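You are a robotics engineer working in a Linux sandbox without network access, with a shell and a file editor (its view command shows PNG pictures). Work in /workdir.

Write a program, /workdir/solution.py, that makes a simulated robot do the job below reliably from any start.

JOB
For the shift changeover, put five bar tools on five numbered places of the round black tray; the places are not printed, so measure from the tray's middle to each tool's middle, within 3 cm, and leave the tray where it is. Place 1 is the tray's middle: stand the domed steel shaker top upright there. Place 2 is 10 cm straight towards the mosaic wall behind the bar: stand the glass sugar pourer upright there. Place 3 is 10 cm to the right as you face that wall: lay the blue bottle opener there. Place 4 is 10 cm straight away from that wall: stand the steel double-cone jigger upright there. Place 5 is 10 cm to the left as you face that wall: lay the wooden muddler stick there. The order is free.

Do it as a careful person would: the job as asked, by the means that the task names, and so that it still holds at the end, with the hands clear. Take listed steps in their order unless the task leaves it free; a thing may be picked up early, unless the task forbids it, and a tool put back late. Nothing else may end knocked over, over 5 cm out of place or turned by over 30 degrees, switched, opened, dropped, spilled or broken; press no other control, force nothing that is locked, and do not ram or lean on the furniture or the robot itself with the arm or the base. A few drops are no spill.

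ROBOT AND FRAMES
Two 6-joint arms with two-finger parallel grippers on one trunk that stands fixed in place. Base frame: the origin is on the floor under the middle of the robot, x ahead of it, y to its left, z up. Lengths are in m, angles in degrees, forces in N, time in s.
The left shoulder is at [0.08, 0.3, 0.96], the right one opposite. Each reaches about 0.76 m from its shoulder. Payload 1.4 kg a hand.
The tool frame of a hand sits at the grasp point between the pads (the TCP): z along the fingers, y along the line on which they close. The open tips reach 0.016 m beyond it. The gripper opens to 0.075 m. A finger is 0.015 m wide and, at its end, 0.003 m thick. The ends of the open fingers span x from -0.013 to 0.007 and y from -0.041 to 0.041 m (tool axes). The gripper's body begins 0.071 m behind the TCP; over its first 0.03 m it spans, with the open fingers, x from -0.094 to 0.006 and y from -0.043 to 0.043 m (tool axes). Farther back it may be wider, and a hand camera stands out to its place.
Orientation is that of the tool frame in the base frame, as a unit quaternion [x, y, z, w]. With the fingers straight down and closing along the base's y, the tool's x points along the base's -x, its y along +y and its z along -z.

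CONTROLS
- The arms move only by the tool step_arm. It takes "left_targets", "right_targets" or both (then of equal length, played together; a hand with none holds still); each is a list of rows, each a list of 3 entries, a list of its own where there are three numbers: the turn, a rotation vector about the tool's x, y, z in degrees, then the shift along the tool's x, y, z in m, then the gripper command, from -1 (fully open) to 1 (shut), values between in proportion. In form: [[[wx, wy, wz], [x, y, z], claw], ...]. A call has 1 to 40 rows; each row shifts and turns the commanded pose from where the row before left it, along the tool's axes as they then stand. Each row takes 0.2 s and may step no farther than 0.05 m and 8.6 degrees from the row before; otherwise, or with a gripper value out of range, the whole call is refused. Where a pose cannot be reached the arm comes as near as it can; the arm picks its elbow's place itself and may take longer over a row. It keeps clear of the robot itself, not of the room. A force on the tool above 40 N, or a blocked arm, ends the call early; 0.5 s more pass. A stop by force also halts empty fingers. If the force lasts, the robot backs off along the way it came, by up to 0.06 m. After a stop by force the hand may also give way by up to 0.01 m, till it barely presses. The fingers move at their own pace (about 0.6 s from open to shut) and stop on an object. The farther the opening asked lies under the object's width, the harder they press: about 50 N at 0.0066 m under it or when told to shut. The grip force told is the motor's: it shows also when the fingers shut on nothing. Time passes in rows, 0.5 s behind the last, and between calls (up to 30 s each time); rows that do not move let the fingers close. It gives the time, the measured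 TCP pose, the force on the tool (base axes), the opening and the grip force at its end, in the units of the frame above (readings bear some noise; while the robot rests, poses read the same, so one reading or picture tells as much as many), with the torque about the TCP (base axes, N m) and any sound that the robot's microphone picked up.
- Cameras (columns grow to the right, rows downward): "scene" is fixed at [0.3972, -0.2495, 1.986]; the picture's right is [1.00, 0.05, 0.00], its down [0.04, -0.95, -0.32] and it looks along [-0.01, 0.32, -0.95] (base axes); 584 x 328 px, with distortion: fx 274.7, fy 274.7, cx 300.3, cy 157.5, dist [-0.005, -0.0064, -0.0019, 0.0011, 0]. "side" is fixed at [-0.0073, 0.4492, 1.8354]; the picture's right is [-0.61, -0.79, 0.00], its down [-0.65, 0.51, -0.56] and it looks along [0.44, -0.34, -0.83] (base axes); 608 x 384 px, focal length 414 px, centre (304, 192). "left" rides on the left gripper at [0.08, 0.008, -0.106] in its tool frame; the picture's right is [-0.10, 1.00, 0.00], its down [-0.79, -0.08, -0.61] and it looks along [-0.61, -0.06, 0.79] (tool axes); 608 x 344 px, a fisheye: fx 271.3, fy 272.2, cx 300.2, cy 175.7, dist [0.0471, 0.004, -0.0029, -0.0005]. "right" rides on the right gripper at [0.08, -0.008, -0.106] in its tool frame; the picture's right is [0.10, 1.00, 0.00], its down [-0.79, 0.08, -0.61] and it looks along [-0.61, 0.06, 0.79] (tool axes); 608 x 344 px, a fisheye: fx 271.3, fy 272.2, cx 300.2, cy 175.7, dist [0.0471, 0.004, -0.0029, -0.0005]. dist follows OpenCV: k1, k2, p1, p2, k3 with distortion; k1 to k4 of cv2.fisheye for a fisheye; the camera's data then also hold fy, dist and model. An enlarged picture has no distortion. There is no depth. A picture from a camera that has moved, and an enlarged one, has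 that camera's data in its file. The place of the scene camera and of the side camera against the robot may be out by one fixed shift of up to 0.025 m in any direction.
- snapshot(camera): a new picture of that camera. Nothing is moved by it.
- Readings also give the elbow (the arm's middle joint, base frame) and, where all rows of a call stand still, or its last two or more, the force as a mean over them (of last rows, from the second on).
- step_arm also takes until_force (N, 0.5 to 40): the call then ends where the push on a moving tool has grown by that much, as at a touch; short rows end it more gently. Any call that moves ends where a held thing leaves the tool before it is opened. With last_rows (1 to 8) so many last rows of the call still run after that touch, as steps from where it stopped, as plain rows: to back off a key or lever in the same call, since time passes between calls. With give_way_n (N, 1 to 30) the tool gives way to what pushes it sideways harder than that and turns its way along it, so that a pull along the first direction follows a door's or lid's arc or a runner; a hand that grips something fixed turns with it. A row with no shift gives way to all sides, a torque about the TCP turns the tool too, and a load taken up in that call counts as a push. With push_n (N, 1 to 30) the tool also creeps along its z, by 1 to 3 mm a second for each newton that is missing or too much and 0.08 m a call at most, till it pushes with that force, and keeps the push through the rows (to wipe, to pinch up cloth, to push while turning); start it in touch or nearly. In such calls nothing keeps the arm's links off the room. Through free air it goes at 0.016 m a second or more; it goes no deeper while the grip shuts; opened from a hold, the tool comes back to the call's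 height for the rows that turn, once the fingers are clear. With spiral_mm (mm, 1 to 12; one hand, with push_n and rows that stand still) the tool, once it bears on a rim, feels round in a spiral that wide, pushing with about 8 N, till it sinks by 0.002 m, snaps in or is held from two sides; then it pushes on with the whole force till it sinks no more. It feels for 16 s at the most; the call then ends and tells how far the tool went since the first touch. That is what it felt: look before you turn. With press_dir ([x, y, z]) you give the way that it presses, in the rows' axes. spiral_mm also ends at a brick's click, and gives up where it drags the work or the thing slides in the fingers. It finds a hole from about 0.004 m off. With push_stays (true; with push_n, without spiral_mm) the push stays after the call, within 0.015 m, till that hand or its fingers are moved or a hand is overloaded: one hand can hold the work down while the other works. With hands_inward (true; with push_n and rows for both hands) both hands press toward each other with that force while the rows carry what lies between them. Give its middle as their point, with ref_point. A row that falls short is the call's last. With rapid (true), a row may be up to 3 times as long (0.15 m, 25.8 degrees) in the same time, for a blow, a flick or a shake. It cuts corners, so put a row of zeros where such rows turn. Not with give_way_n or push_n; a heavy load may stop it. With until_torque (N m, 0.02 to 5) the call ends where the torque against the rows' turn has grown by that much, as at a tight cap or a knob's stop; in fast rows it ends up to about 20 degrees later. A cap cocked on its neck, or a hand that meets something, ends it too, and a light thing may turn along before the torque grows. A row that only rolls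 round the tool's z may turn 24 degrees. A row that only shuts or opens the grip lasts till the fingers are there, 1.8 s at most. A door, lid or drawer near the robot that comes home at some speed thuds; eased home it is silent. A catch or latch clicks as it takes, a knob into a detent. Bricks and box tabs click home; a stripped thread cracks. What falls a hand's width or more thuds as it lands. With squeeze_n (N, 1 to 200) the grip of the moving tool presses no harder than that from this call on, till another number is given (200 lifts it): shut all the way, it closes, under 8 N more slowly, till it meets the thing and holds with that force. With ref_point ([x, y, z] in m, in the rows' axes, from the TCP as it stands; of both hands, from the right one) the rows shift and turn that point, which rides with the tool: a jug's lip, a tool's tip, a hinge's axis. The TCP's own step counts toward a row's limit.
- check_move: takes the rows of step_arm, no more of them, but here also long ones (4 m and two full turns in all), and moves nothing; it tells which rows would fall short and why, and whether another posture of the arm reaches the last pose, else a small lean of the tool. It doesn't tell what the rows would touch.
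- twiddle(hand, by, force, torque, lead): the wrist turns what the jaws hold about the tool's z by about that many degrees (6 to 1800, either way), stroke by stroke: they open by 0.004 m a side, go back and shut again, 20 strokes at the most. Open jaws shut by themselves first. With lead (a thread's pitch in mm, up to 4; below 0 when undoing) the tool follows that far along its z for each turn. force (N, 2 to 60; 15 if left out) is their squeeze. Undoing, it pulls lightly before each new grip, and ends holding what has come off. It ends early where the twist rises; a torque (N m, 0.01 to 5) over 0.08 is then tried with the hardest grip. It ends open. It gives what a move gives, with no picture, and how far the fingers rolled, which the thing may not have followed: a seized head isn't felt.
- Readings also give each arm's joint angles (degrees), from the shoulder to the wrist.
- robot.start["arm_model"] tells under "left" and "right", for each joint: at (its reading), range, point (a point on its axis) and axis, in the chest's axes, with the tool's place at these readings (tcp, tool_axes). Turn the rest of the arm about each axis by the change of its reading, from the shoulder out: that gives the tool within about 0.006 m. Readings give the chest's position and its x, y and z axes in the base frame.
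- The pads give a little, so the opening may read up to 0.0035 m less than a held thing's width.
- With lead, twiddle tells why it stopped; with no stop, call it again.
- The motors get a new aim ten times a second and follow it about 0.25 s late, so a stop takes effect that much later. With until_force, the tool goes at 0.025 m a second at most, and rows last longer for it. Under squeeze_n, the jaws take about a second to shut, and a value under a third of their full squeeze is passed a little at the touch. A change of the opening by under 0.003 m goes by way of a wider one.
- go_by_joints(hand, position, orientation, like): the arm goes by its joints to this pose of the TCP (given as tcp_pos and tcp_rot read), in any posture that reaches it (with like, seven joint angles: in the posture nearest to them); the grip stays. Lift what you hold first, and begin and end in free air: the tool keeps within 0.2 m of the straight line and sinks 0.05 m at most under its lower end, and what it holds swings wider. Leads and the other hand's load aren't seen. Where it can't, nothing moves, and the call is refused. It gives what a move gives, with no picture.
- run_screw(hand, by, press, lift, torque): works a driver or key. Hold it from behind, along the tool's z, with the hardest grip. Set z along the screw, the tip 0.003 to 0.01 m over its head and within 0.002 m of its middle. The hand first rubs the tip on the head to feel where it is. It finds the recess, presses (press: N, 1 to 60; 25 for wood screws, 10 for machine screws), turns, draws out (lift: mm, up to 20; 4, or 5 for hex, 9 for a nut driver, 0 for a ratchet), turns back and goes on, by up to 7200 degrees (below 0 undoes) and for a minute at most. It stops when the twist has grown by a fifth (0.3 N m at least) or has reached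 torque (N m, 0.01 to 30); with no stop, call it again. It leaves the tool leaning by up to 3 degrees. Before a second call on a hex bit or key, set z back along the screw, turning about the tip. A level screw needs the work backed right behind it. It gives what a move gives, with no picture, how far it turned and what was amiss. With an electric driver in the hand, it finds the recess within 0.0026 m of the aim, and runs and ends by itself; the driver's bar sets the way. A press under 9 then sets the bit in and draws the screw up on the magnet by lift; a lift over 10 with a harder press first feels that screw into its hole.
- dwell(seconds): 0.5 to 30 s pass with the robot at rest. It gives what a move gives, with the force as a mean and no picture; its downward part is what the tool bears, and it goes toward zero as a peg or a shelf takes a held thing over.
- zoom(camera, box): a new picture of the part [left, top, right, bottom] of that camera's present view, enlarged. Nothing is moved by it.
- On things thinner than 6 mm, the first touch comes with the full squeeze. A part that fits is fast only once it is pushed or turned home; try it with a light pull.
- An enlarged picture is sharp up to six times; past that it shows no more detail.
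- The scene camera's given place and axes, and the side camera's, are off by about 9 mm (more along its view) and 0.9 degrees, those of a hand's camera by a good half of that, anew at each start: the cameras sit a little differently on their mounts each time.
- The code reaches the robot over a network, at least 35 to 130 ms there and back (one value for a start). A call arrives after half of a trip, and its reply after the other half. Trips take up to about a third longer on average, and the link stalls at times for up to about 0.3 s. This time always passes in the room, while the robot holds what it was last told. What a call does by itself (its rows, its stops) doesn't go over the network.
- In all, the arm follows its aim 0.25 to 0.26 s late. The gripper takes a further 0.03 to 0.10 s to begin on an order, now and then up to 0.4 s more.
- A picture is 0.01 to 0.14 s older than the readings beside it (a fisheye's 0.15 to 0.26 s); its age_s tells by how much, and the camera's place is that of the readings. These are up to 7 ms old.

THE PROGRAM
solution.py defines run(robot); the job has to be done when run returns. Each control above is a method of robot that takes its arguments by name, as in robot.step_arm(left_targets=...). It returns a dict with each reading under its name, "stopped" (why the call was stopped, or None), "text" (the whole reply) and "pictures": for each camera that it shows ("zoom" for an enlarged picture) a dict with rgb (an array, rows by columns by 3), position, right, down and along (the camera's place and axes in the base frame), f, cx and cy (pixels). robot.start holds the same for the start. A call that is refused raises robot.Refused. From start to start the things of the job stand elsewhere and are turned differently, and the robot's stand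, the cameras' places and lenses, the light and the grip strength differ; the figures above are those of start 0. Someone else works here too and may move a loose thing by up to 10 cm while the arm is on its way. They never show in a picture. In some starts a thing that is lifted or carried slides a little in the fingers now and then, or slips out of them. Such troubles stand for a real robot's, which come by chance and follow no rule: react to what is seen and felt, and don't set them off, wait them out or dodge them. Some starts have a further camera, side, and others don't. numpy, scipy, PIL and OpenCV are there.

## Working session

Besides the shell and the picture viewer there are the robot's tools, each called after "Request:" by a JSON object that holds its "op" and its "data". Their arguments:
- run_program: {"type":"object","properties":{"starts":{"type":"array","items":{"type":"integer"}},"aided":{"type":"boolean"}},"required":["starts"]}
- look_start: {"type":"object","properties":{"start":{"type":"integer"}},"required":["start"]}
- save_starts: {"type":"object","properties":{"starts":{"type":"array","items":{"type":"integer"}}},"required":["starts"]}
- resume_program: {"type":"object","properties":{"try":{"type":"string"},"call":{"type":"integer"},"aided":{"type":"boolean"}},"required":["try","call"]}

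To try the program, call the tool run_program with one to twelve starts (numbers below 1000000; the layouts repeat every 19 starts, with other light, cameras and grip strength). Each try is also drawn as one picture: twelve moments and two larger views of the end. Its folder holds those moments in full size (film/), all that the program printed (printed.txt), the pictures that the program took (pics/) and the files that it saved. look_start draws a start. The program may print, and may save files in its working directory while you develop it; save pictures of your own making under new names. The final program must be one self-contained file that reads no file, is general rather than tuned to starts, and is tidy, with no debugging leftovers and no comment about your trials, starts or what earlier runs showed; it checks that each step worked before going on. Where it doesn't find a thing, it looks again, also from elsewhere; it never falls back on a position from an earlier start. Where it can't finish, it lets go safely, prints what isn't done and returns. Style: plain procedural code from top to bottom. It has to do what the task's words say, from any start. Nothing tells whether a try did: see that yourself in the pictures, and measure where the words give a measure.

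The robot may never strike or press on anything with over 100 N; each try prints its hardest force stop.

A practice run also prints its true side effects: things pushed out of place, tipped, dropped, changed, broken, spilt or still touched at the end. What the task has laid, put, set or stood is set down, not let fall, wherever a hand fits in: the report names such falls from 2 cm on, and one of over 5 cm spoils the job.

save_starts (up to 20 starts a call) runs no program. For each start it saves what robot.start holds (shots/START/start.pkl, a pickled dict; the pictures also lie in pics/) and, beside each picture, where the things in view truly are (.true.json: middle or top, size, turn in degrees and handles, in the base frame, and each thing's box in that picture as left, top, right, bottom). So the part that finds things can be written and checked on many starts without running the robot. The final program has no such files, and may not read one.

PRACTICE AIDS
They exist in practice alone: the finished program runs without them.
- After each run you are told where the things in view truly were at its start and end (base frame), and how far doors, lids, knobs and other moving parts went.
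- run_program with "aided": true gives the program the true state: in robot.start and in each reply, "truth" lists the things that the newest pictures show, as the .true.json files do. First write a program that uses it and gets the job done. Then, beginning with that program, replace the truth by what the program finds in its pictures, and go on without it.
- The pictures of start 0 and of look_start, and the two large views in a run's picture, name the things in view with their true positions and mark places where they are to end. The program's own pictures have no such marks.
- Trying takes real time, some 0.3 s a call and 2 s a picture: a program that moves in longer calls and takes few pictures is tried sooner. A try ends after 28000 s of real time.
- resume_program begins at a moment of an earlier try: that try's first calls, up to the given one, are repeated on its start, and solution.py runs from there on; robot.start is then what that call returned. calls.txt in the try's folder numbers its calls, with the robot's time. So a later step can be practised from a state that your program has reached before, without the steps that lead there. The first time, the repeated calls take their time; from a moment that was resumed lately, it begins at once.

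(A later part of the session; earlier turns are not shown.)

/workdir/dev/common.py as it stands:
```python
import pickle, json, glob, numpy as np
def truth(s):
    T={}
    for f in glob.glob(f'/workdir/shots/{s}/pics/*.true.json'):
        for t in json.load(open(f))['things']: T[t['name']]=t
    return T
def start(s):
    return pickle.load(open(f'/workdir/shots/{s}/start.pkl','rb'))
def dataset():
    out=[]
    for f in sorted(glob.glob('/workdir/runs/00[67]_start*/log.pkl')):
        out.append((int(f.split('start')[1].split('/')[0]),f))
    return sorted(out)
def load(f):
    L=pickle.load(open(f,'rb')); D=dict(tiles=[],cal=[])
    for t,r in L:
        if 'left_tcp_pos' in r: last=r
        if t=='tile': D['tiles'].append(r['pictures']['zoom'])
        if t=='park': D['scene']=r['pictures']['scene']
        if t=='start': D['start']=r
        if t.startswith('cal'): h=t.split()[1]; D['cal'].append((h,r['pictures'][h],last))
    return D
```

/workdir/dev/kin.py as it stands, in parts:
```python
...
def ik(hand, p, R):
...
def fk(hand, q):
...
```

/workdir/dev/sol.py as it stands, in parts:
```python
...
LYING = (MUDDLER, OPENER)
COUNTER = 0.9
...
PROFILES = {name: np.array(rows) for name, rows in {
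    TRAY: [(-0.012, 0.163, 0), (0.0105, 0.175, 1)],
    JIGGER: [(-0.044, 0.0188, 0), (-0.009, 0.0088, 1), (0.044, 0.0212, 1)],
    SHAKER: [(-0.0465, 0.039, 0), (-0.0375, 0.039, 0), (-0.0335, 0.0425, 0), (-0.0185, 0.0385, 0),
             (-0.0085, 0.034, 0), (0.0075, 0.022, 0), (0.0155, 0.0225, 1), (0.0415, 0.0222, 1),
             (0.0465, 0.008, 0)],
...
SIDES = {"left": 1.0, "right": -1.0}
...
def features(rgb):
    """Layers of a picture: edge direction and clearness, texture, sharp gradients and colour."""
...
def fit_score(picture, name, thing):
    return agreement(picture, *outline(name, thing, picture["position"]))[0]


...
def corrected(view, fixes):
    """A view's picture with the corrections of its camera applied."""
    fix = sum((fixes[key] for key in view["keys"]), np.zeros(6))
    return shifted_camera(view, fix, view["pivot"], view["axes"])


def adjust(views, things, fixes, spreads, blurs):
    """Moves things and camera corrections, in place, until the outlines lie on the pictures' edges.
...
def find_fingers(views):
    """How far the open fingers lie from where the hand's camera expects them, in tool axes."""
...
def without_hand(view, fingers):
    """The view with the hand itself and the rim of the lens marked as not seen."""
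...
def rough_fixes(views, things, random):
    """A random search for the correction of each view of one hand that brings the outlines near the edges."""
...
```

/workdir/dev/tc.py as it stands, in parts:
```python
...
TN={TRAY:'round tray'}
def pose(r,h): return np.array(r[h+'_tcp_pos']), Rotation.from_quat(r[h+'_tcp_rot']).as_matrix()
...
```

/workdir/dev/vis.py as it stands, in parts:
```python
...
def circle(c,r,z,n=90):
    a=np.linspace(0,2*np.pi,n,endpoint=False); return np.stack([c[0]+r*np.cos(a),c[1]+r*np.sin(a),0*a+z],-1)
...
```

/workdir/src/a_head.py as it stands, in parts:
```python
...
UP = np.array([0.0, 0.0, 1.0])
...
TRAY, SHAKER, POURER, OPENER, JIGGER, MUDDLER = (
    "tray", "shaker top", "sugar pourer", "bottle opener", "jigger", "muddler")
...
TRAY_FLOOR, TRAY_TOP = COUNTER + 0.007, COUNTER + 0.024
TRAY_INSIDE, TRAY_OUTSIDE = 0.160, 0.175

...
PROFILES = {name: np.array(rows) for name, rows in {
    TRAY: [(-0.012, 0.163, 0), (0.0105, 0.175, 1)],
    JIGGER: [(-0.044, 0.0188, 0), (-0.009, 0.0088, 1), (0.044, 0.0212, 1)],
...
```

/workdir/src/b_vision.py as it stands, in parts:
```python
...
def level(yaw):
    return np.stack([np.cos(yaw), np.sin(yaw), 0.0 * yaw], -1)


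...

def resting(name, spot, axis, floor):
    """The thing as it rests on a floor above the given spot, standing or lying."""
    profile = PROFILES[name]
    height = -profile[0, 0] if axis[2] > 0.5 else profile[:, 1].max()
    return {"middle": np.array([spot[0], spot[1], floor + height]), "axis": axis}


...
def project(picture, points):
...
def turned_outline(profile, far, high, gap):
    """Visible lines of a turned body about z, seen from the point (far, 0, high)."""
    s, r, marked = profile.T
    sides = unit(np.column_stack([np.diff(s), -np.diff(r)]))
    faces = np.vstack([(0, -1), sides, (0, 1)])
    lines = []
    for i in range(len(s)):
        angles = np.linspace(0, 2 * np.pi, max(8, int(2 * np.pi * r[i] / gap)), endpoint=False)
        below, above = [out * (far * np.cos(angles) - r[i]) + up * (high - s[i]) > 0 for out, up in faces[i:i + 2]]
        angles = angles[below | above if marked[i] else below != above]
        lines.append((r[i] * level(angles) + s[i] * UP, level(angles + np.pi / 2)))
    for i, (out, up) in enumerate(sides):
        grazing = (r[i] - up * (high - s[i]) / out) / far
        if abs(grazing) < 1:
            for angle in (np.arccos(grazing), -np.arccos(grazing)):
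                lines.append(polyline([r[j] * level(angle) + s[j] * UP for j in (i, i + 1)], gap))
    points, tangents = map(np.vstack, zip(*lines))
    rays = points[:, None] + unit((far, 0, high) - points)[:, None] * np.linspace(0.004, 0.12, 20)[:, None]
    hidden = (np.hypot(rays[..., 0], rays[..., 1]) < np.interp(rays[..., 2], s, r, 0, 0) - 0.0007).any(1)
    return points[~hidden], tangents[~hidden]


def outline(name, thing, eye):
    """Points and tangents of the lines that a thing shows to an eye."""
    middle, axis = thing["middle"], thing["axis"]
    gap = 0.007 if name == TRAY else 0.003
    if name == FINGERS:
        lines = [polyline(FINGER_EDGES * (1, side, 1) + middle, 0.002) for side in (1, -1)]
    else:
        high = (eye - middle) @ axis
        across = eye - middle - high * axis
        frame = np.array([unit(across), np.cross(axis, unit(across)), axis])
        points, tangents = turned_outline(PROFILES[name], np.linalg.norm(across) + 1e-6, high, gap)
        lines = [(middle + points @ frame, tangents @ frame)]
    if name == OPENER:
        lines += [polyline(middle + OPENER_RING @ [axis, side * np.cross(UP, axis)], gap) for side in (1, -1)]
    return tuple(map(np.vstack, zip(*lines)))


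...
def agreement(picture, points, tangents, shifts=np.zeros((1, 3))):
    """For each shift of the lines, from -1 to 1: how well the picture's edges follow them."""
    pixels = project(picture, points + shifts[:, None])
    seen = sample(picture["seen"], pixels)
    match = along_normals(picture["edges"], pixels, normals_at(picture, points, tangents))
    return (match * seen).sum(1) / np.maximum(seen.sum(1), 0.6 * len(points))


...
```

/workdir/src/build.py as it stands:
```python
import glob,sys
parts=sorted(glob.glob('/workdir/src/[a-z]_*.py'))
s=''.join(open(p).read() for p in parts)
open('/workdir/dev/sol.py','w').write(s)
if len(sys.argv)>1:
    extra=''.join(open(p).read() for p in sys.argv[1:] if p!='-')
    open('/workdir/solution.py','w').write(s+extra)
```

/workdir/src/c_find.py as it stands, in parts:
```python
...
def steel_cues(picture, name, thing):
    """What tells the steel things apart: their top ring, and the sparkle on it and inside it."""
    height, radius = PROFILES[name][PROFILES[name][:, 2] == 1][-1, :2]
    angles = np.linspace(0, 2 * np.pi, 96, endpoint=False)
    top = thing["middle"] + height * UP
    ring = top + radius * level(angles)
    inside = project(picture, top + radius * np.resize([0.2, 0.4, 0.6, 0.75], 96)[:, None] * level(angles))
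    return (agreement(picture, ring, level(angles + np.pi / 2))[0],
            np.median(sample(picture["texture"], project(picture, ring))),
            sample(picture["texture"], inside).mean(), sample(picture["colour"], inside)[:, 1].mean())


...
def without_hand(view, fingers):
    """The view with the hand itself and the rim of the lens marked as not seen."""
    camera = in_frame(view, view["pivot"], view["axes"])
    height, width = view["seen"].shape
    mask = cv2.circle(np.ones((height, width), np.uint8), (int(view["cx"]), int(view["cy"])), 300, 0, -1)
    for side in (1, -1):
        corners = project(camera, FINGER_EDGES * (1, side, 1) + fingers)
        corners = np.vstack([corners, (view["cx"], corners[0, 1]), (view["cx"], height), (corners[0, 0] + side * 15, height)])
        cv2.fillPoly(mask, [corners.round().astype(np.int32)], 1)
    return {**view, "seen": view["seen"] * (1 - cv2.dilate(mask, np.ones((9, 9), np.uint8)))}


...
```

View /workdir/v/a.png

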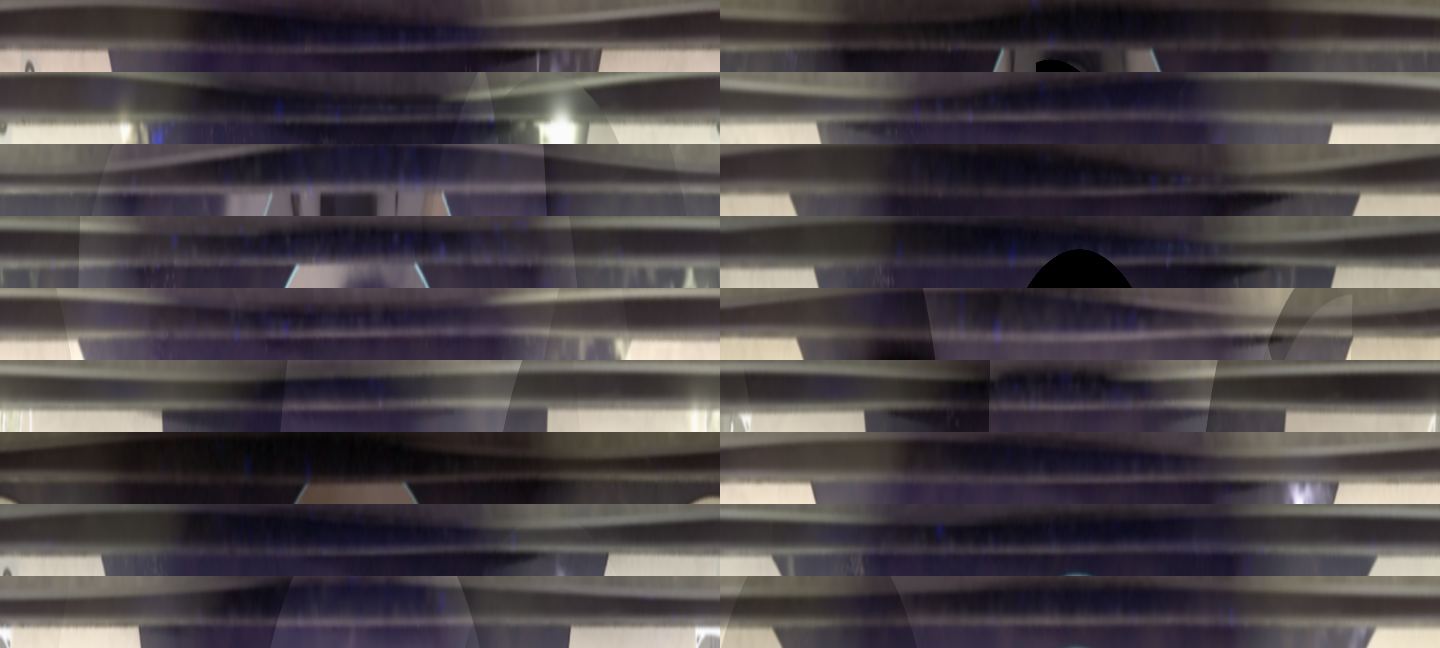

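View /workdir/v/cal24.png

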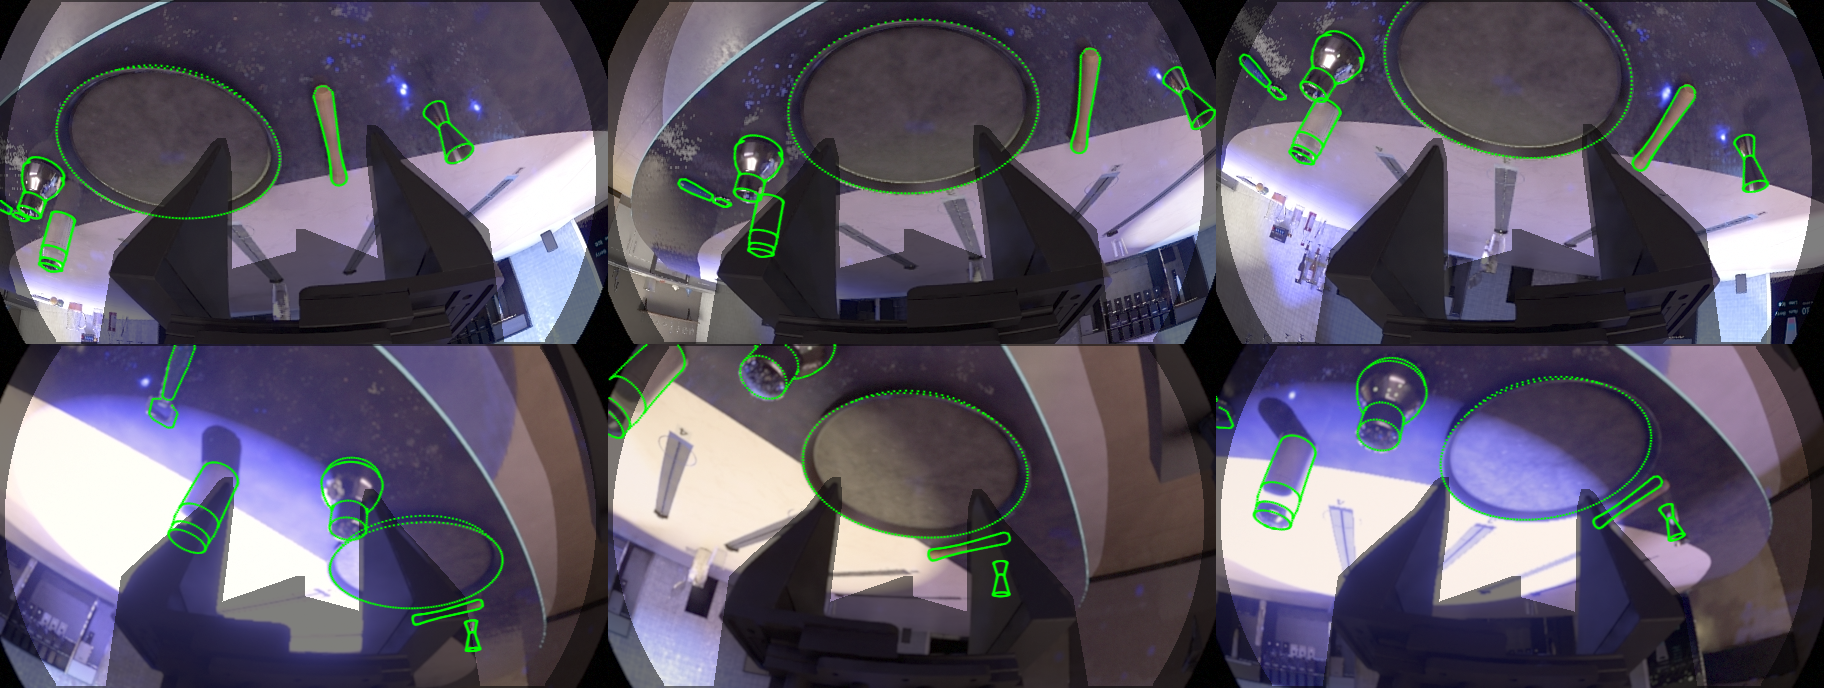

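```bash
cd /workdir/src; python - <<'E'
s=open('b_vision.py').read()
s=s.replace('''def resting(name''','''def circle(centre, radius, gap):
    """Points and tangents of a level circle."""
    angles = np.linspace(0, 2 * np.pi, max(8, int(2 * np.pi * radius / gap)), endpoint=False)
    return centre + radius * level(angles), level(angles + np.pi / 2)


def resting(name''')
s=s.replace('''        angles = np.linspace(0, 2 * np.pi, max(8, int(2 * np.pi * r[i] / gap)), endpoint=False)
        below, above = [out * (far * np.cos(angles) - r[i]) + up * (high - s[i]) > 0 for out, up in faces[i:i + 2]]
        angles = angles[below | above if marked[i] else below != above]
        lines.append((r[i] * level(angles) + s[i] * UP, level(angles + np.pi / 2)))
''','''        points, tangents = circle(s[i] * UP, r[i], gap)
        below, above = [out * (far * points[:, 0] / r[i] - r[i]) + up * (high - s[i]) > 0 for out, up in faces[i:i + 2]]
        shown = below | above if marked[i] else below != above
        lines.append((points[shown], tangents[shown]))
''')
s=s.replace('''    if name == OPENER:
        lines +=''','''    if name == TRAY:
        points, tangents = circle(middle - 0.005 * UP, TRAY_INSIDE, gap)
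        shown = ((eye - points) * np.cross(tangents, UP)).sum(1) < 0.5 * high
        lines += [(points[shown], tangents[shown]), circle(middle + 0.0115 * UP, TRAY_OUTSIDE - 0.005, gap)]
    if name == OPENER:
        lines +=''')
s=s.replace("gap = 0.007 if name == TRAY","gap = 0.01 if name == TRAY")
open('b_vision.py','w').write(s)
s=open('c_find.py').read()
s=s.replace('''    angles = np.linspace(0, 2 * np.pi, 96, endpoint=False)
    top = thing["middle"] + height * UP
    ring = top + radius * level(angles)
    inside = project(picture, top + radius * np.resize([0.2, 0.4, 0.6, 0.75], 96)[:, None] * level(angles))
    return (agreement(picture, ring, level(angles + np.pi / 2))[0],
''','''    top = thing["middle"] + height * UP
    ring, tangents = circle(top, radius, 0.0015)
    inside = project(picture, top + (ring - top) * np.resize([0.2, 0.4, 0.6, 0.75], len(ring))[:, None])
    return (agreement(picture, ring, tangents)[0],
''')
s=s.replace('''        corners = np.vstack([corners, (view["cx"], corners[0, 1]), (view["cx"], height), (corners[0, 0] + side * 15, height)])
''','''        base = project(camera, np.array([(0.007, 0.0, -0.06), (0.007, 0.0, -0.11), (0.007, 0.07 * side, -0.07)]) + fingers)
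        corners = np.vstack([corners, base])
''')
open('c_find.py','w').write(s)
s=open('a_head.py').read()
s=s.replace("TRAY_INSIDE, TRAY_OUTSIDE = 0.160, 0.175","TRAY_INSIDE, TRAY_OUTSIDE = 0.1605, 0.175").replace("(0.0105, 0.175, 1)","(0.011, 0.175, 1)")
open('a_head.py','w').write(s)
E
python build.py; cd ../dev; export OMP_NUM_THREADS=1; python tc.py 0 2 > o0 2>&1 & python tc.py 1 2 > o1 2>&1; wait; cat o0 o1
```

```text
0 tray 0.92 [ 4 -2] mudd 0.95 [6 0] bott 0.79 [ 1 -3] suga 1.08 [ 5 -2] shak 0.79 [ 3 -2] jigg 0.66 [10  2] yaw [0, 0] tray [80, 85, 84, 80, 90, 87] t 26 10
4 tray 0.90 [ 1 -2] mudd 0.96 [ 1 -1] bott 0.82 [-1 -3] suga 0.98 [ 5 -3] shak 0.77 [ 1 -2] jigg 0.72 [3 0] yaw [0, 0] tray [86, 78, 91, 76, 80, 85] t 21 9
11 tray 0.95 [ 2 -3] mudd 0.93 [ 0 -1] bott 0.88 [ 2 -4] suga 1.03 [ 4 -3] shak 0.87 [ 2 -4] jigg 0.91 [ 1 -1] yaw [0, 1] tray [72, 80, 74, 77, 77, 79] t 22 10
20 tray 0.88 [ 2 -5] mudd 0.95 [ 1 -4] bott 0.77 [-1 -8] suga 1.04 [ 6 -7] shak 0.84 [ 1 -6] jigg 1.03 [ 2 -4] yaw [0, 1] tray [77, 70, 57, 73, 84, 74] t 24 9
24 tray 0.93 [-2  8] mudd 0.94 [-8  9] bott 0.81 [6 2] suga 0.89 [8 4] shak 0.83 [2 4] jigg 0.70 [-9 10] yaw [1, 4] tray [82, 82, 84, 72, 85, 62] t 21 8
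26 tray 0.96 [ 1 -2] mudd 0.97 [ 3 -1] bott 0.79 [-3 -3] suga 1.05 [ 3 -5] shak 0.84 [ 0 -3] jigg 0.98 [5 1] yaw [0, 1] tray [84, 89, 89, 78, 89, 85] t 21 9
28 tray 0.85 [4 1] mudd 0.94 [4 2] bott 0.86 [5 0] suga 1.13 [ 7 -1] shak 0.88 [5 0] jigg 0.89 [6 2] yaw [0, 0] tray [82, 71, 82, 77, 84, 79] t 24 8
32 tray 0.95 [ 2 -1] mudd 0.95 [2 0] bott 0.86 [ 0 -2] suga 1.04 [ 5 -2] shak 0.81 [ 1 -2] jigg 0.94 [4 1] yaw [0, 0] tray [79, 85, 85, 75, 88, 86] t 20 9
34 tray 0.96 [4 2] mudd 0.93 [5 2] bott 0.89 [2 1] suga 1.01 [3 1] shak 0.82 [2 2] jigg 0.88 [7 3] yaw [0, 0] tray [82, 85, 87, 56, 86, 85] t 21 9
2 tray 0.91 [ 3 -6] mudd 0.96 [ 4 -5] bott 0.76 [ 0 -6] suga 0.96 [  4 -10] shak 0.81 [ 2 -8] jigg 0.86 [ 6 -5] yaw [0, 3] tray [81, 80, 82, 80, 82, 79] t 26 11
10 tray 0.96 [2 1] mudd 0.96 [-2  3] bott 0.77 [ 5 -2] suga 0.91 [8 1] shak 0.84 [ 5 -1] jigg 0.99 [-1  3] yaw [0, 4] tray [75, 83, 76, 72, 86, 72] t 21 8
17 tray 0.87 [ 1 -2] mudd 0.97 [3 0] bott 0.80 [-1 -4] suga 0.83 [ 5 -3] shak 0.88 [ 0 -3] jigg 0.76 [6 2] yaw [0, -1] tray [80, 77, 81, 67, 79, 76] t 22 10
22 tray 0.93 [4 5] mudd 0.94 [2 6] bott 0.82 [6 3] suga 0.98 [7 3] shak 0.82 [4 4] jigg 0.70 [4 6] yaw [0, 0] tray [72, 82, 69, 77, 87, 85] t 22 9
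25 tray 0.90 [2 2] mudd 0.94 [0 3] bott 0.80 [1 0] suga 1.02 [5 0] shak 0.83 [2 1] jigg 0.84 [1 3] yaw [0, 0] tray [80, 84, 79, 84, 90, 85] t 21 9
27 tray 0.96 [4 0] mudd 0.97 [3 1] bott 0.82 [ 1 -1] suga 1.05 [ 7 -3] shak 0.76 [3 0] jigg 0.98 [5 1] yaw [0, 0] tray [80, 89, 82, 72, 89, 87] t 22 9
31 tray 0.96 [ 3 -1] mudd 0.96 [5 1] bott 0.81 [ 0 -2] suga 1.02 [ 2 -2] shak 0.83 [ 0 -2] jigg 0.77 [8 0] yaw [0, 0] tray [80, 84, 83, 79, 89, 84] t 23 10
33 tray 0.96 [-1  2] mudd 0.95 [-2  2] bott 0.84 [ 0 -1] suga 1.03 [ 4 -1] shak 0.71 [-1  0] jigg 0.91 [0 3] yaw [0, 1] tray [82, 81, 85, 82, 88, 85] t 21 8
35 tray 0.89 [-3  0] mudd 0.95 [-4  1] bott 0.75 [-3 -3] suga 0.99 [0 0] shak 0.88 [-2 -1] jigg 1.01 [-3  2] yaw [0, 1] tray [77, 85, 83, 84, 88, 86] t 24 9
```

```bash
cd /workdir/dev; python - <<'E'
import pickle,numpy as np
np.set_printoptions(linewidth=200,precision=1,suppress=True)
C={**pickle.load(open('cal0.pkl','rb')),**pickle.load(open('cal1.pkl','rb'))}
k=np.repeat([57.3,1000],3)
for s in (24,34,20,2):
    print(s,'scene',C[s]['fixes']['scene']*k)
    for h in('left','right'): print('  ',h,C[s]['fixes'][h]*k,'fing',C[s]['fingers'][h]*1000,*[C[s]['fixes'][h,i]*k for i in range(3)])
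for h in('left','right'):
    A=np.array([C[s]['fixes'][h]*k for s in C]); F=np.array([C[s]['fingers'][h]*1000 for s in C])
    print(h,A.mean(0),A.std(0),'tcp',(A[:,3:]+F).mean(0),(A[:,3:]+F).std(0))
    for i in range(3):
        B=np.array([C[s]['fixes'][h,i]*k for s in C]); print(i,B.mean(0),B.std(0))
A=np.array([C[s]['fixes']['scene']*k for s in C]); print(A.mean(0),A.std(0))
E
```

```text
24 scene [ 0.2  0.7 -0.  -1.1 15.7 17.7]
   left [ 0.5  2.6 -0.3  1.2  6.3  5.6] fing [ 7.5 -1.6 -5.4] [ 1.1 -0.1 -0.2  1.2 -3.8 -0.7] [-0.   0.2 -0.   0.2  1.4  0.8] [-1.1 -0.1  0.3 -1.3  3.1  0.6]
   right [ 2.3  5.5 -2.7  3.5 -5.4 -0.8] fing [-0.1 -0.9 -0.3] [-1.1 -0.  -0.  -0.5  2.2 -1. ] [ 0.2  0.4 -0.1  2.  -0.7  4. ] [ 0.9 -0.3  0.1 -1.1 -2.2 -3.1]
34 scene [-0.3  0.3  1.1  2.5  0.8  7. ]
   left [ 0.6  0.5 -3.6  0.3  3.7 -3.1] fing [0.2 0.5 4.9] [ 0.7 -0.3 -0.4 -1.5 -2.  -0.5] [-0.3  0.1  0.1  1.2  1.2  0.1] [-0.4  0.1  0.2  0.4  1.1  0.1]
   right [ 1.4  2.3 -3.2  3.8 -6.5 -2.1] fing [-2.9  5.7  4.8] [-0.9 -0.1  0.  -0.4  1.7 -1.4] [ 0.   0.2  0.1  0.2 -1.1  0.2] [ 0.9 -0.  -0.2  0.6 -1.3  1. ]
20 scene [ -0.7  -0.6   0.   -0.3 -13.8 -19.5]
   left [-1.8  5.2  0.7  8.3  3.6 -2.9] fing [-5.4 -3.6  0.4] [ 1.  -0.   0.2 -0.2 -5.8  2.4] [ 0.   0.1 -0.3  0.6  3.3  0.2] [-1.1 -0.   0.2  0.5  2.9 -2.9]
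   right [ 0.8  1.7  1.5 -5.8 -5.5 -1.5] fing [ 9.9  1.2 -3.8] [-0.4  0.   0.1  0.1 -0.4  0.3] [-0.   0.1  0.2  0.5 -0.1  0.5] [ 0.4 -0.1 -0.2 -1.3 -0.2 -0.9]
2 scene [-0.1 -0.1 -1.   1.3  8.2 -9.8]
   left [-0.2  3.8 -0.   3.2  0.1  5.2] fing [-3.3 -1.  -3.4] [ 1.1 -0.2 -0.2 -1.4 -4.8 -0.4] [-0.1  0.1 -0.   0.7  2.5 -0.4] [-1.   0.1  0.2  1.1  2.3  1.4]
   right [  0.1  -3.9  -1.6   0.4   2.3 -14.8] fing [-6.1  2.   5.7] [ 1.1  0.2  0.3  0.7 -6.4 -0.8] [-0.  -0.1 -0.1 -1.5  0.8  0.9] [-1.1 -0.1 -0.2  0.8  5.8 -1.8]
left [-0.3  0.5 -0.2 -0.9  2.7 -0.6] [0.9 2.2 2.5 3.8 3.1 5.2] tcp [ 0.8  1.3 -2.3] [3.2 2.1 2.8]
0 [ 0.3  0.  -0.2 -0.1 -0.3 -0.6] [0.6 0.2 0.1 0.9 3.1 0.9]
1 [-0.1  0.1  0.   0.1  0.5  0.3] [0.1 0.1 0.1 0.7 1.2 0.3]
2 [-0.2 -0.1  0.2 -0.1  0.1  0.2] [0.6 0.2 0.1 0.7 2.2 1. ]
right [ 0.1  1.1 -0.1  3.1 -1.9 -3.9] [1.1 2.1 2.  3.7 3.  4.6] tcp [ 1.5 -1.3 -2.8] [2.8 3.1 3. ]
0 [-0.4 -0.1  0.1 -0.3  0.1 -1.1] [0.6 0.2 0.1 0.8 2.4 0.7]
1 [ 0.1  0.1  0.1  0.5 -0.2  0.5] [0.1 0.1 0.1 0.9 0.8 0.9]
2 [ 0.4  0.  -0.2  0.1 -0.2  0.1] [0.6 0.2 0.1 1.  2.  1.1]
[-0.2  0.3 -0.   4.6  3.5  2. ] [ 0.5  0.6  0.5  6.2  9.3 12.6]
```

View /workdir/v/cal24.png

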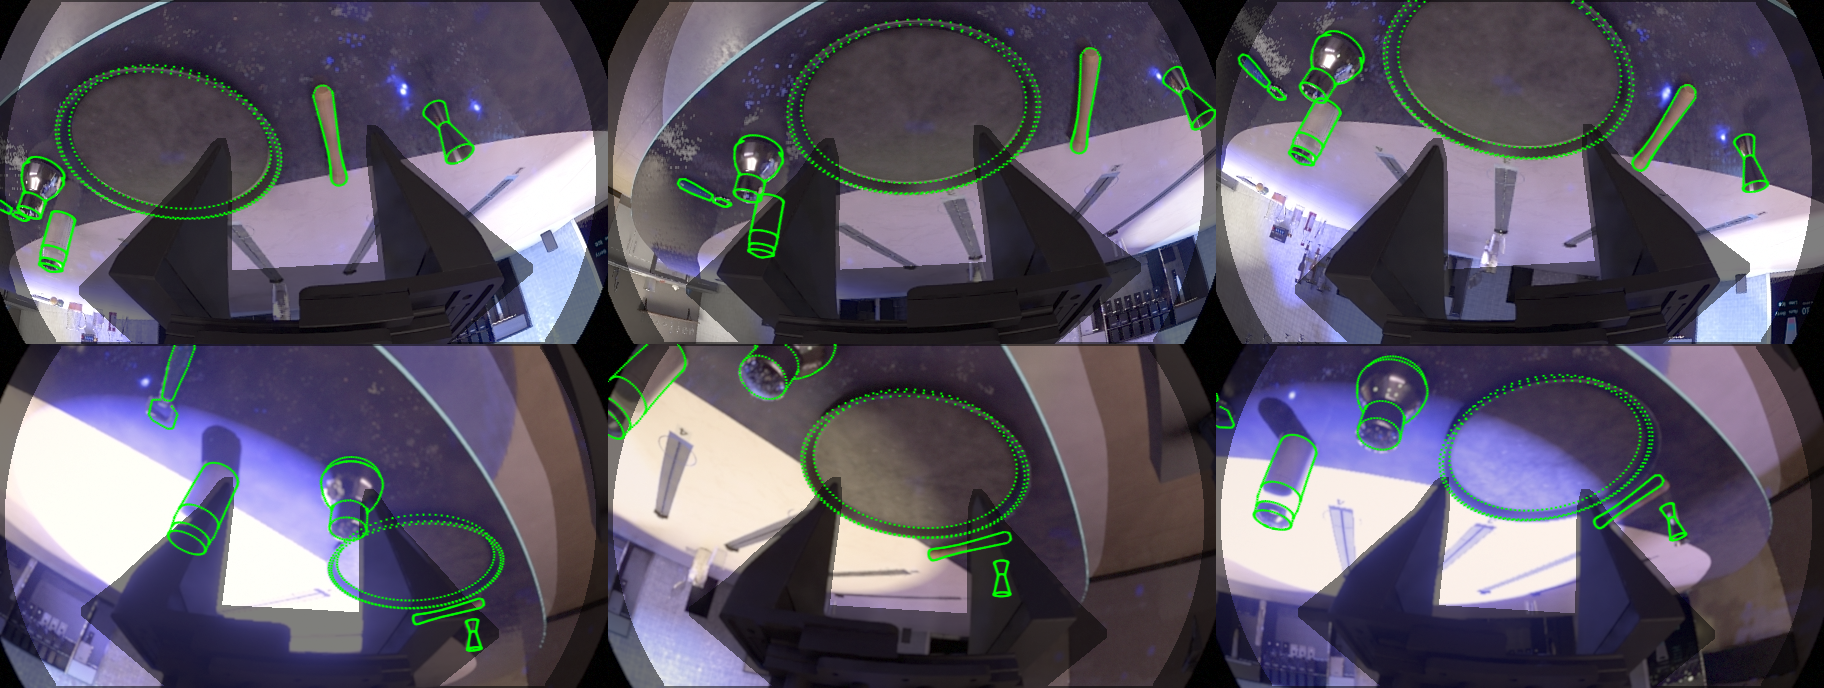

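```bash
cd /workdir/dev; cat explore2.py | head -30; cat > te.py <<'E'
from tc import *
import kin
out=[]
files=[(6,'../runs/005_start6/log.pkl'),(11,'../runs/005_start11/log.pkl'),(14,'../runs/005_start14/log.pkl')]
if sys.argv[1]=='1': files=[x for x in dataset() if x[0] in (24,20,2,34,11,10,22,17)]
for s,f in files:
    D=load(f); T=truth(s%19)
    things={n:resting(n,T[TN.get(n,n)]['centre'],level(np.array(0.0)) if n in LYING else UP,COUNTER) for n in PROFILES}
    for h in SIDES:
        V=[dict(p,**features(p['rgb']),keys=['v'],pivot=pose(r,h)[0],axes=pose(r,h)[1]) for hh,p,r in D['cal'] if hh==h]
        fg=find_fingers(V)[1]
        for v in V:
            v=without_hand(v,fg); best=[]
            for seed in range(2):
                fx={'v':rough_fixes([v],things,np.random.default_rng(seed))[0]}
                adjust([v],dict(things),fx,{'v':np.repeat([0.1,0.03],3)},(4,3,2,1.5))
                c=corrected(v,fx); best.append((np.mean([fit_score(c,n,things[n]) for n in things])+fit_score(c,TRAY,things[TRAY]),fx['v']))
            sc,fx=max(best,key=lambda e:e[0]); q=kin.ik(h,v['pivot'],v['axes'])[0]
            out.append((s,h,q,v['pivot'],v['axes'],fx,fg,sc))
            if sys.argv[1]=='0': print(s,h[0],np.degrees(q).round().astype(int),np.degrees(fx[:3]),(fx[3:]+fg)*1000,'%.2f'%sc,flush=True)
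pickle.dump(out,open(f'te{sys.argv[1]}.pkl','wb'))
E
export OMP_NUM_THREADS=1; python te.py 0 > o0 2>&1 & python te.py 1 > o1 2>&1; wait; cat o0 o1
```

```text
def run(robot):
    np.set_printoptions(precision=4,suppress=True)
    T={t['name']:np.array(t['centre']) for t in robot.start['truth']}
    LOG.append(('start',robot.start))
    park(robot)
    pic(robot,'scene','park')
    for h in SIDE:
        s=SIDE[h]
        yaw=heading(h,T['round tray'])
        for k,(dy,r,z,tilt,dyaw,roll) in enumerate([(0,0.25,1.07,10,0,0),(0,0.35,1.10,25,0,0),(0,0.45,1.10,40,0,0),(0,0.55,1.10,55,0,0),(0,0.35,1.10,25,0,0),(10*s,0.35,1.10,25,-20*s,0),(0,0.35,1.10,25,0,25),(0,0.35,1.10,25,0,-25),(25*s,0.35,1.10,25,0,0),(0,0.35,1.10,25,0,0)]):
            a=np.radians(yaw+dy)
            p=[0.06+r*np.cos(a),0.3*s+r*np.sin(a),z]
            if go(robot,h,p,tool_axes(yaw+dy+dyaw,tilt,roll),tag='mv'):
                robot.dwell(seconds=0.5); pic(robot,h,f'cal {h} {k}')
        for n in (['jigger'] if h=='left' else ['shaker top','sugar pourer']):
            c=T[n]; yaw=heading(h,c)-(12 if n=='sugar pourer' else 0); a=np.radians(yaw); R=tool_axes(yaw,52)
            p=c-0.10*np.array([np.cos(a),np.sin(a),0])
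            go(robot,h,[p[0],p[1],1.08],R,tag='mv')
            if go(robot,h,[p[0],p[1],0.965 if n!='sugar pourer' else 0.99],R,tag='mv',joint=False):
                robot.dwell(seconds=0.5); pic(robot,h,'side '+n); zoom(robot,h,[200,90,400,270],'sidezoom '+n)
                go(robot,h,[p[0],p[1],1.08],R,tag='mv',joint=False)
        go(robot,h,[0.25,0.55*s,1.12],tool_axes(50*s,25))
    pickle.dump(LOG,open('log.pkl','wb'))
6 l [-28   0  83  87   0   0] [-1.4 -1.1 -0.1] [-0.4  1.8 -4.6] 0.96
6 l [-28   9  68  79   0   0] [-1.8 -1.4  0.1] [ 0.9 -0.8 -2.1] 1.34
6 l [-28  17  63  60   0   0] [-1.4 -0.9  0.1] [-0.8 -0.6 -3.8] 1.30
6 l [-28  26  60  39   0  -1] [-0.1  0.1  0. ] [-3.8  4.6 -1.2] 0.64
6 l [-28  10  66  79   0   0] [-2.  -1.3  0.1] [ 0.7 -1.7 -2.5] 1.30
6 l [-16  10  66  80  -8  20] [-1.8 -0.3  0.1] [-0.7 -1.4 -5. ] 1.38
6 l [-31   9  68  78   1  22] [-2.2  0.  -0.1] [-2.3 -4.7 -5.7] 1.17
6 l [-25   9  68  78  -1 -22] [-1.4 -1.9  0.3] [ 2.3 -1.1 -2.3] 1.41
6 l [-3  9 67 79  0  0] [-1.5 -1.1 -0.1] [ 1.4  0.1 -5. ] 1.33
6 l [-28   9  67  79   0   0] [-1.9 -1.4  0.2] [ 1.2 -0.8 -1.8] 1.34
6 r [35  0 83 87  0  0] [ 0.6 -0.3 -0.7] [20.9 -1.7  0.2] 0.91
6 r [35  9 67 79  0  0] [-0.2  3.1 -0.4] [ 7.7 -7.8  1.4] 1.27
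6 r [35 17 63 60  0  0] [-0.   3.  -0.3] [12.1 -5.6  1.8] 1.27
6 r [35 26 59 40  0  0] [-1.2  3.9 -0.3] [ 10.  -10.8   7.7] 0.97
6 r [35 10 66 78  0  0] [-0.2  3.1 -0.6] [ 8.  -5.7  2.3] 1.28
6 r [ 23  10  66  80   9 -20] [-1.2  2.9  0. ] [ 7.9 -1.9  0.8] 1.30
6 r [31  9 68 78  2 21] [ 1.1  3.1 -0.2] [ 4.1 -8.5  0.6] 1.40
6 r [ 38   9  68  78  -1 -21] [-1.1  2.8 -0.3] [11.4 -1.8  2.7] 1.33
6 r [10  9 67 78  0  0] [-0.4  3.  -0.4] [ 5.1 -2.7  2.1] 1.40
6 r [35 10 67 79  0  0] [-0.2  3.1 -0.5] [ 7.9 -6.2  2. ] 1.28
11 l [-24   0  83  87   0   0] [1.7 0.5 1.6] [  7.    1.9 -22. ] 0.77
11 l [-24   9  66  80   0   0] [-0.2  1.2  1.2] [-2.3 -0.7 -4.9] 1.16
11 l [-24  17  63  61   0   0] [-0.1  1.   1.7] [ 0.3 -0.5 -2.1] 1.15
11 l [-24  25  61  39   0   0] [-1.4  1.1  2.1] [  1.2 -12.1  -1.4] 0.80
11 l [-24  10  66  78   0   0] [-0.3  1.2  1.3] [-1.5 -0.3 -3.6] 1.18
11 l [-12  11  64  81  -8  19] [-0.1  1.3  1.3] [-1.   0.4 -3.9] 1.18
11 l [-27   9  68  79   1  22] [-0.7  1.4  1.1] [-2.3 -4.9 -3. ] 1.20
11 l [-21   9  68  78  -1 -22] [-0.5  0.3  1.6] [ 1.2 -1.5 -2.6] 1.22
11 l [ 1  9 67 79  0  0] [-0.4  0.9  1.4] [ 1.3 -2.2 -4.9] 1.19
11 l [-24  10  67  79   0   0] [-0.3  1.3  1.2] [-2.6 -0.6 -4.2] 1.18
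11 r [32  0 84 87  0  0] [-2.9 -7.2 -0.6] [40.3  4.4 15.6] 0.61
11 r [31  9 68 78  0  0] [-0.7  1.8 -1.3] [ 0.3  0.1 -1.4] 1.12
11 r [32 16 64 60  0  0] [-0.5  1.8 -1.2] [ 4.5 -0.4 -1.4] 1.31
11 r [31 26 59 40  0  0] [-0.8  2.2 -1.3] [ 5.  -3.2  0. ] 1.18
11 r [32 10 67 78  0  0] [-0.8  1.8 -1.2] [ 0.3 -2.5 -1. ] 1.09
11 r [ 20  10  66  80   9 -20] [-1.   1.8 -0.9] [-0.6  2.9 -4.1] 1.19
11 r [28 10 67 79  2 22] [ 0.3  1.6 -1.1] [ 0.9 -1.1 -1.9] 1.31
11 r [ 35   9  68  78  -1 -22] [-1.2  1.8 -0.9] [ 1.2  0.4 -3.1] 1.28
11 r [ 7 10 66 79  0  0] [-0.7  1.6 -1.3] [ 1.9  2.5 -3.7] 1.26
11 r [32 10 67 79  0  0] [-0.7  1.9 -1.1] [ 0.5 -1.  -1.9] 1.12
14 l [-24   0  83  87   0   0] [-0.3 -1.2 -5.3] [ 3.9 -0.7 -2.1] 1.19
14 l [-24   9  67  79   0   0] [-0.2 -1.2 -5.1] [ 4.4 -1.4 -4.2] 1.17
14 l [-24  16  64  60   0   0] [-0.8 -0.6 -4.7] [ 0.8 -7.1 -3.2] 1.21
14 l [-24  25  60  39   0   0] [ 3.7  2.6 -1.4] [-18.4  19.1  -6.7] 0.13
14 l [-24  10  67  78   0   0] [-0.1 -1.2 -4.9] [ 4.7 -2.5 -4.6] 1.19
14 l [-12  10  66  80  -9  20] [-0.8 -0.2 -5. ] [-0.5 -5.8 -6. ] 1.17
14 l [-27   9  68  79   1  22] [-0.7 -0.6 -5. ] [ 1.8 -5.2 -4.6] 1.13
14 l [-21   9  68  78  -1 -22] [-0.1 -1.1 -5. ] [ 4.7 -3.9 -4.8] 1.21
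14 l [ 1  9 68 78  0  0] [-0.1 -1.2 -5.3] [ 2.1 -2.1 -4.7] 1.23
14 l [-23  10  66  79   0   0] [-0.1 -0.9 -5. ] [ 3.2 -1.7 -5.6] 1.21
14 r [41  0 83 87  0  0] [-2.7 -4.4  3.7] [28.2  2.7 18.4] 0.59
14 r [41  9 67 79  0  0] [-2.5  2.8  3.1] [ 8.9 -2.5  0.4] 1.33
14 r [41 16 65 59  0  0] [-2.7  3.3  3.6] [ 9.4 -4.3 -1. ] 1.32
14 r [41 25 60 39  0  0] [-2.7  3.4  3.2] [10.4 -5.6  2.7] 0.96
14 r [41 10 66 78  0  0] [-2.7  2.9  2.9] [ 8.8 -1.1 -0.5] 1.33
14 r [ 29  10  65  80   9 -20] [-3.8  2.   4. ] [ 6.3  1.  -2.4] 1.31
14 r [37  9 68 78  2 21] [-1.8  3.7  3.2] [ 4.5 -5.8 -1.7] 1.23
14 r [ 44   9  68  78  -1 -22] [-3.8  2.   3.7] [10.6  1.4 -1.8] 1.29
14 r [16  9 67 79  0 -1] [-3.2  2.8  3.4] [ 5.8 -0.2  0.6] 1.34
14 r [41 10 67 79  0  0] [-2.6  2.8  3.2] [ 8.9 -2.   0. ] 1.34
```

```bash
cd /workdir/dev; cat > te2.py <<'E'
import pickle,numpy as np,kin
from scipy.spatial.transform import Rotation as Rot
np.set_printoptions(linewidth=200,precision=1,suppress=True)
def jac(h,q):
    p,R=kin.fk(h,q); J=[]
    for i in range(6):
        p2,R2=kin.fk(h,q+1e-5*np.eye(6)[i]); J.append(np.r_[Rot.from_matrix(R.T@R2).as_rotvec(),R.T@(p2-p)]/1e-5)
    return np.array(J).T
def preroll(q):
    Z=Rot.from_rotvec([0,0,-q[5]]).as_matrix(); return np.kron(np.eye(2),Z)
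O=pickle.load(open('te0.pkl','rb'))+pickle.load(open('te1.pkl','rb'))
W=1/np.repeat([np.radians(.2),.0015],3); k=np.repeat([57.3,1000],3)
models={'tool':lambda h,q,R:(np.eye(6),np.repeat([.05,.006],3)),
 'preroll':lambda h,q,R:(np.hstack([preroll(q),np.eye(6)[:,:3]]),np.repeat([.05,.006,.008],3)),
 'joint':lambda h,q,R:(np.hstack([jac(h,q),np.eye(6)[:,:3]]),np.r_[[.05]*6,[.008]*3]),
 'joint+tool':lambda h,q,R:(np.hstack([jac(h,q),np.eye(6)]),np.r_[[.05]*6,[.008]*3,[.002]*3]),
 'base':lambda h,q,R:(np.hstack([np.kron(np.eye(2),R.T),np.eye(6)[:,:3]]),np.repeat([.05,.006,.008],3))}
for m,f in models.items():
    res=[]
    for s,h in sorted({o[:2] for o in O}):
        V=[o for o in O if o[:2]==(s,h) and o[7]>1.1]
        if len(V)<3: continue
        A=np.vstack([f(h,o[2],o[4])[0]*W[:,None] for o in V]); sig=f(h,V[0][2],V[0][4])[1]
        b=np.concatenate([np.r_[o[5][:3],o[5][3:]+o[6]]*W for o in V])
        x=np.linalg.solve(A.T@A+np.diag(sig**-2),A.T@b); r=(b-A@x).reshape(-1,6)/W*k; res.append(r)
        if m=='joint': print(s,h,len(V),np.degrees(x),np.sqrt((r**2).mean(0)))
    print(m,np.sqrt((np.vstack(res)**2).mean(0)).round(2).tolist())
E
python te2.py
```

```text
tool [0.61, 0.4, 0.23, 1.77, 2.49, 1.52]
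preroll [0.2, 0.17, 0.23, 1.69, 1.95, 1.52]
2 left 3 [ 0.7  2.3 -2.3  3.5 -0.2  0.6 -0.1  0.2 -0.1] [0.1 0.1 0.2 2.1 3.3 0.7]
2 right 3 [ 2.6 -1.3 -0.5 -1.5 -1.8  0.6 -0.4 -0.8 -0.1] [0.2 0.2 0.4 2.2 2.5 3.7]
6 left 8 [-1.3 -1.2  1.  -0.7  2.7 -1.1  0.3 -0.2 -0. ] [0.2 0.2 0.2 1.1 1.7 1.4]
6 right 8 [-1.   1.1 -0.9  2.7  0.5 -1.2 -0.1  0.2 -0. ] [0.1 0.1 0.1 1.6 1.4 0.7]
10 left 3 [-0.2 -0.  -0.8  1.   0.2 -2.5  0.3 -0.8 -0.2] [0.1 0.1 0.3 1.9 1.4 2.1]
10 right 3 [ 1.7 -0.8 -0.2  0.9 -3.6  3.8 -0.2 -0.7  0.1] [0.2 0.2 0.3 2.  2.5 1.5]
11 left 11 [-0.9  1.  -2.4  2.1  1.4  0.6  0.6  0.2  0.1] [0.2 0.2 0.3 1.3 1.7 1.1]
11 right 11 [ 0.1  1.7 -3.1  3.2 -0.1 -0.9 -0.6 -0.  -0.2] [0.1 0.2 0.2 1.5 1.6 1.5]
14 left 9 [-0.3 -1.6  1.4 -0.6  0.8 -5.1  0.4 -0.2 -0.2] [0.2 0.3 0.2 1.6 1.8 1.3]
14 right 8 [-1.9  1.  -1.3  3.1  2.9  1.5 -0.7  0.1  0.1] [0.2 0.2 0.3 1.4 0.9 1.1]
17 left 3 [ 0.4  1.  -0.8  1.2 -0.7  1.5 -0.3 -0.3  0.1] [0.3 0.1 0.4 1.2 1.1 1.1]
17 right 3 [ 0.3 -0.9  0.3 -0.4  1.1  1.6 -0.3 -0.4  0.1] [0.1 0.1 0.3 1.4 2.4 2.4]
20 left 3 [-0.4  3.2 -2.4  4.1  2.4  0.9  0.  -0.1 -0.1] [0.2 0.3 0.3 2.5 3.5 1.1]
22 left 3 [-0.6 -2.3  1.3 -1.9  0.  -0.2  0.2 -0.6  0.1] [0.3 0.2 0.2 1.5 2.8 0.7]
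22 right 3 [-1.2  2.3 -3.   3.9  2.  -2.   0.1  0.1  0. ] [0.1 0.  0.2 1.6 1.2 0.4]
24 left 3 [ 0.6  1.6 -0.9  2.2 -1.3  1.1 -0.  -0.2  0. ] [0.2 0.1 0.3 0.5 2.4 0.9]
34 left 3 [ 0.9  0.   0.3  0.9 -0.9 -2.9  0.  -0.7 -0.1] [0.3 0.1 0.3 1.6 0.4 0.6]
joint [0.2, 0.18, 0.24, 1.57, 1.88, 1.41]
joint+tool [0.2, 0.18, 0.24, 1.37, 1.68, 1.3]
base [0.46, 0.29, 0.27, 1.54, 2.19, 1.57]
```

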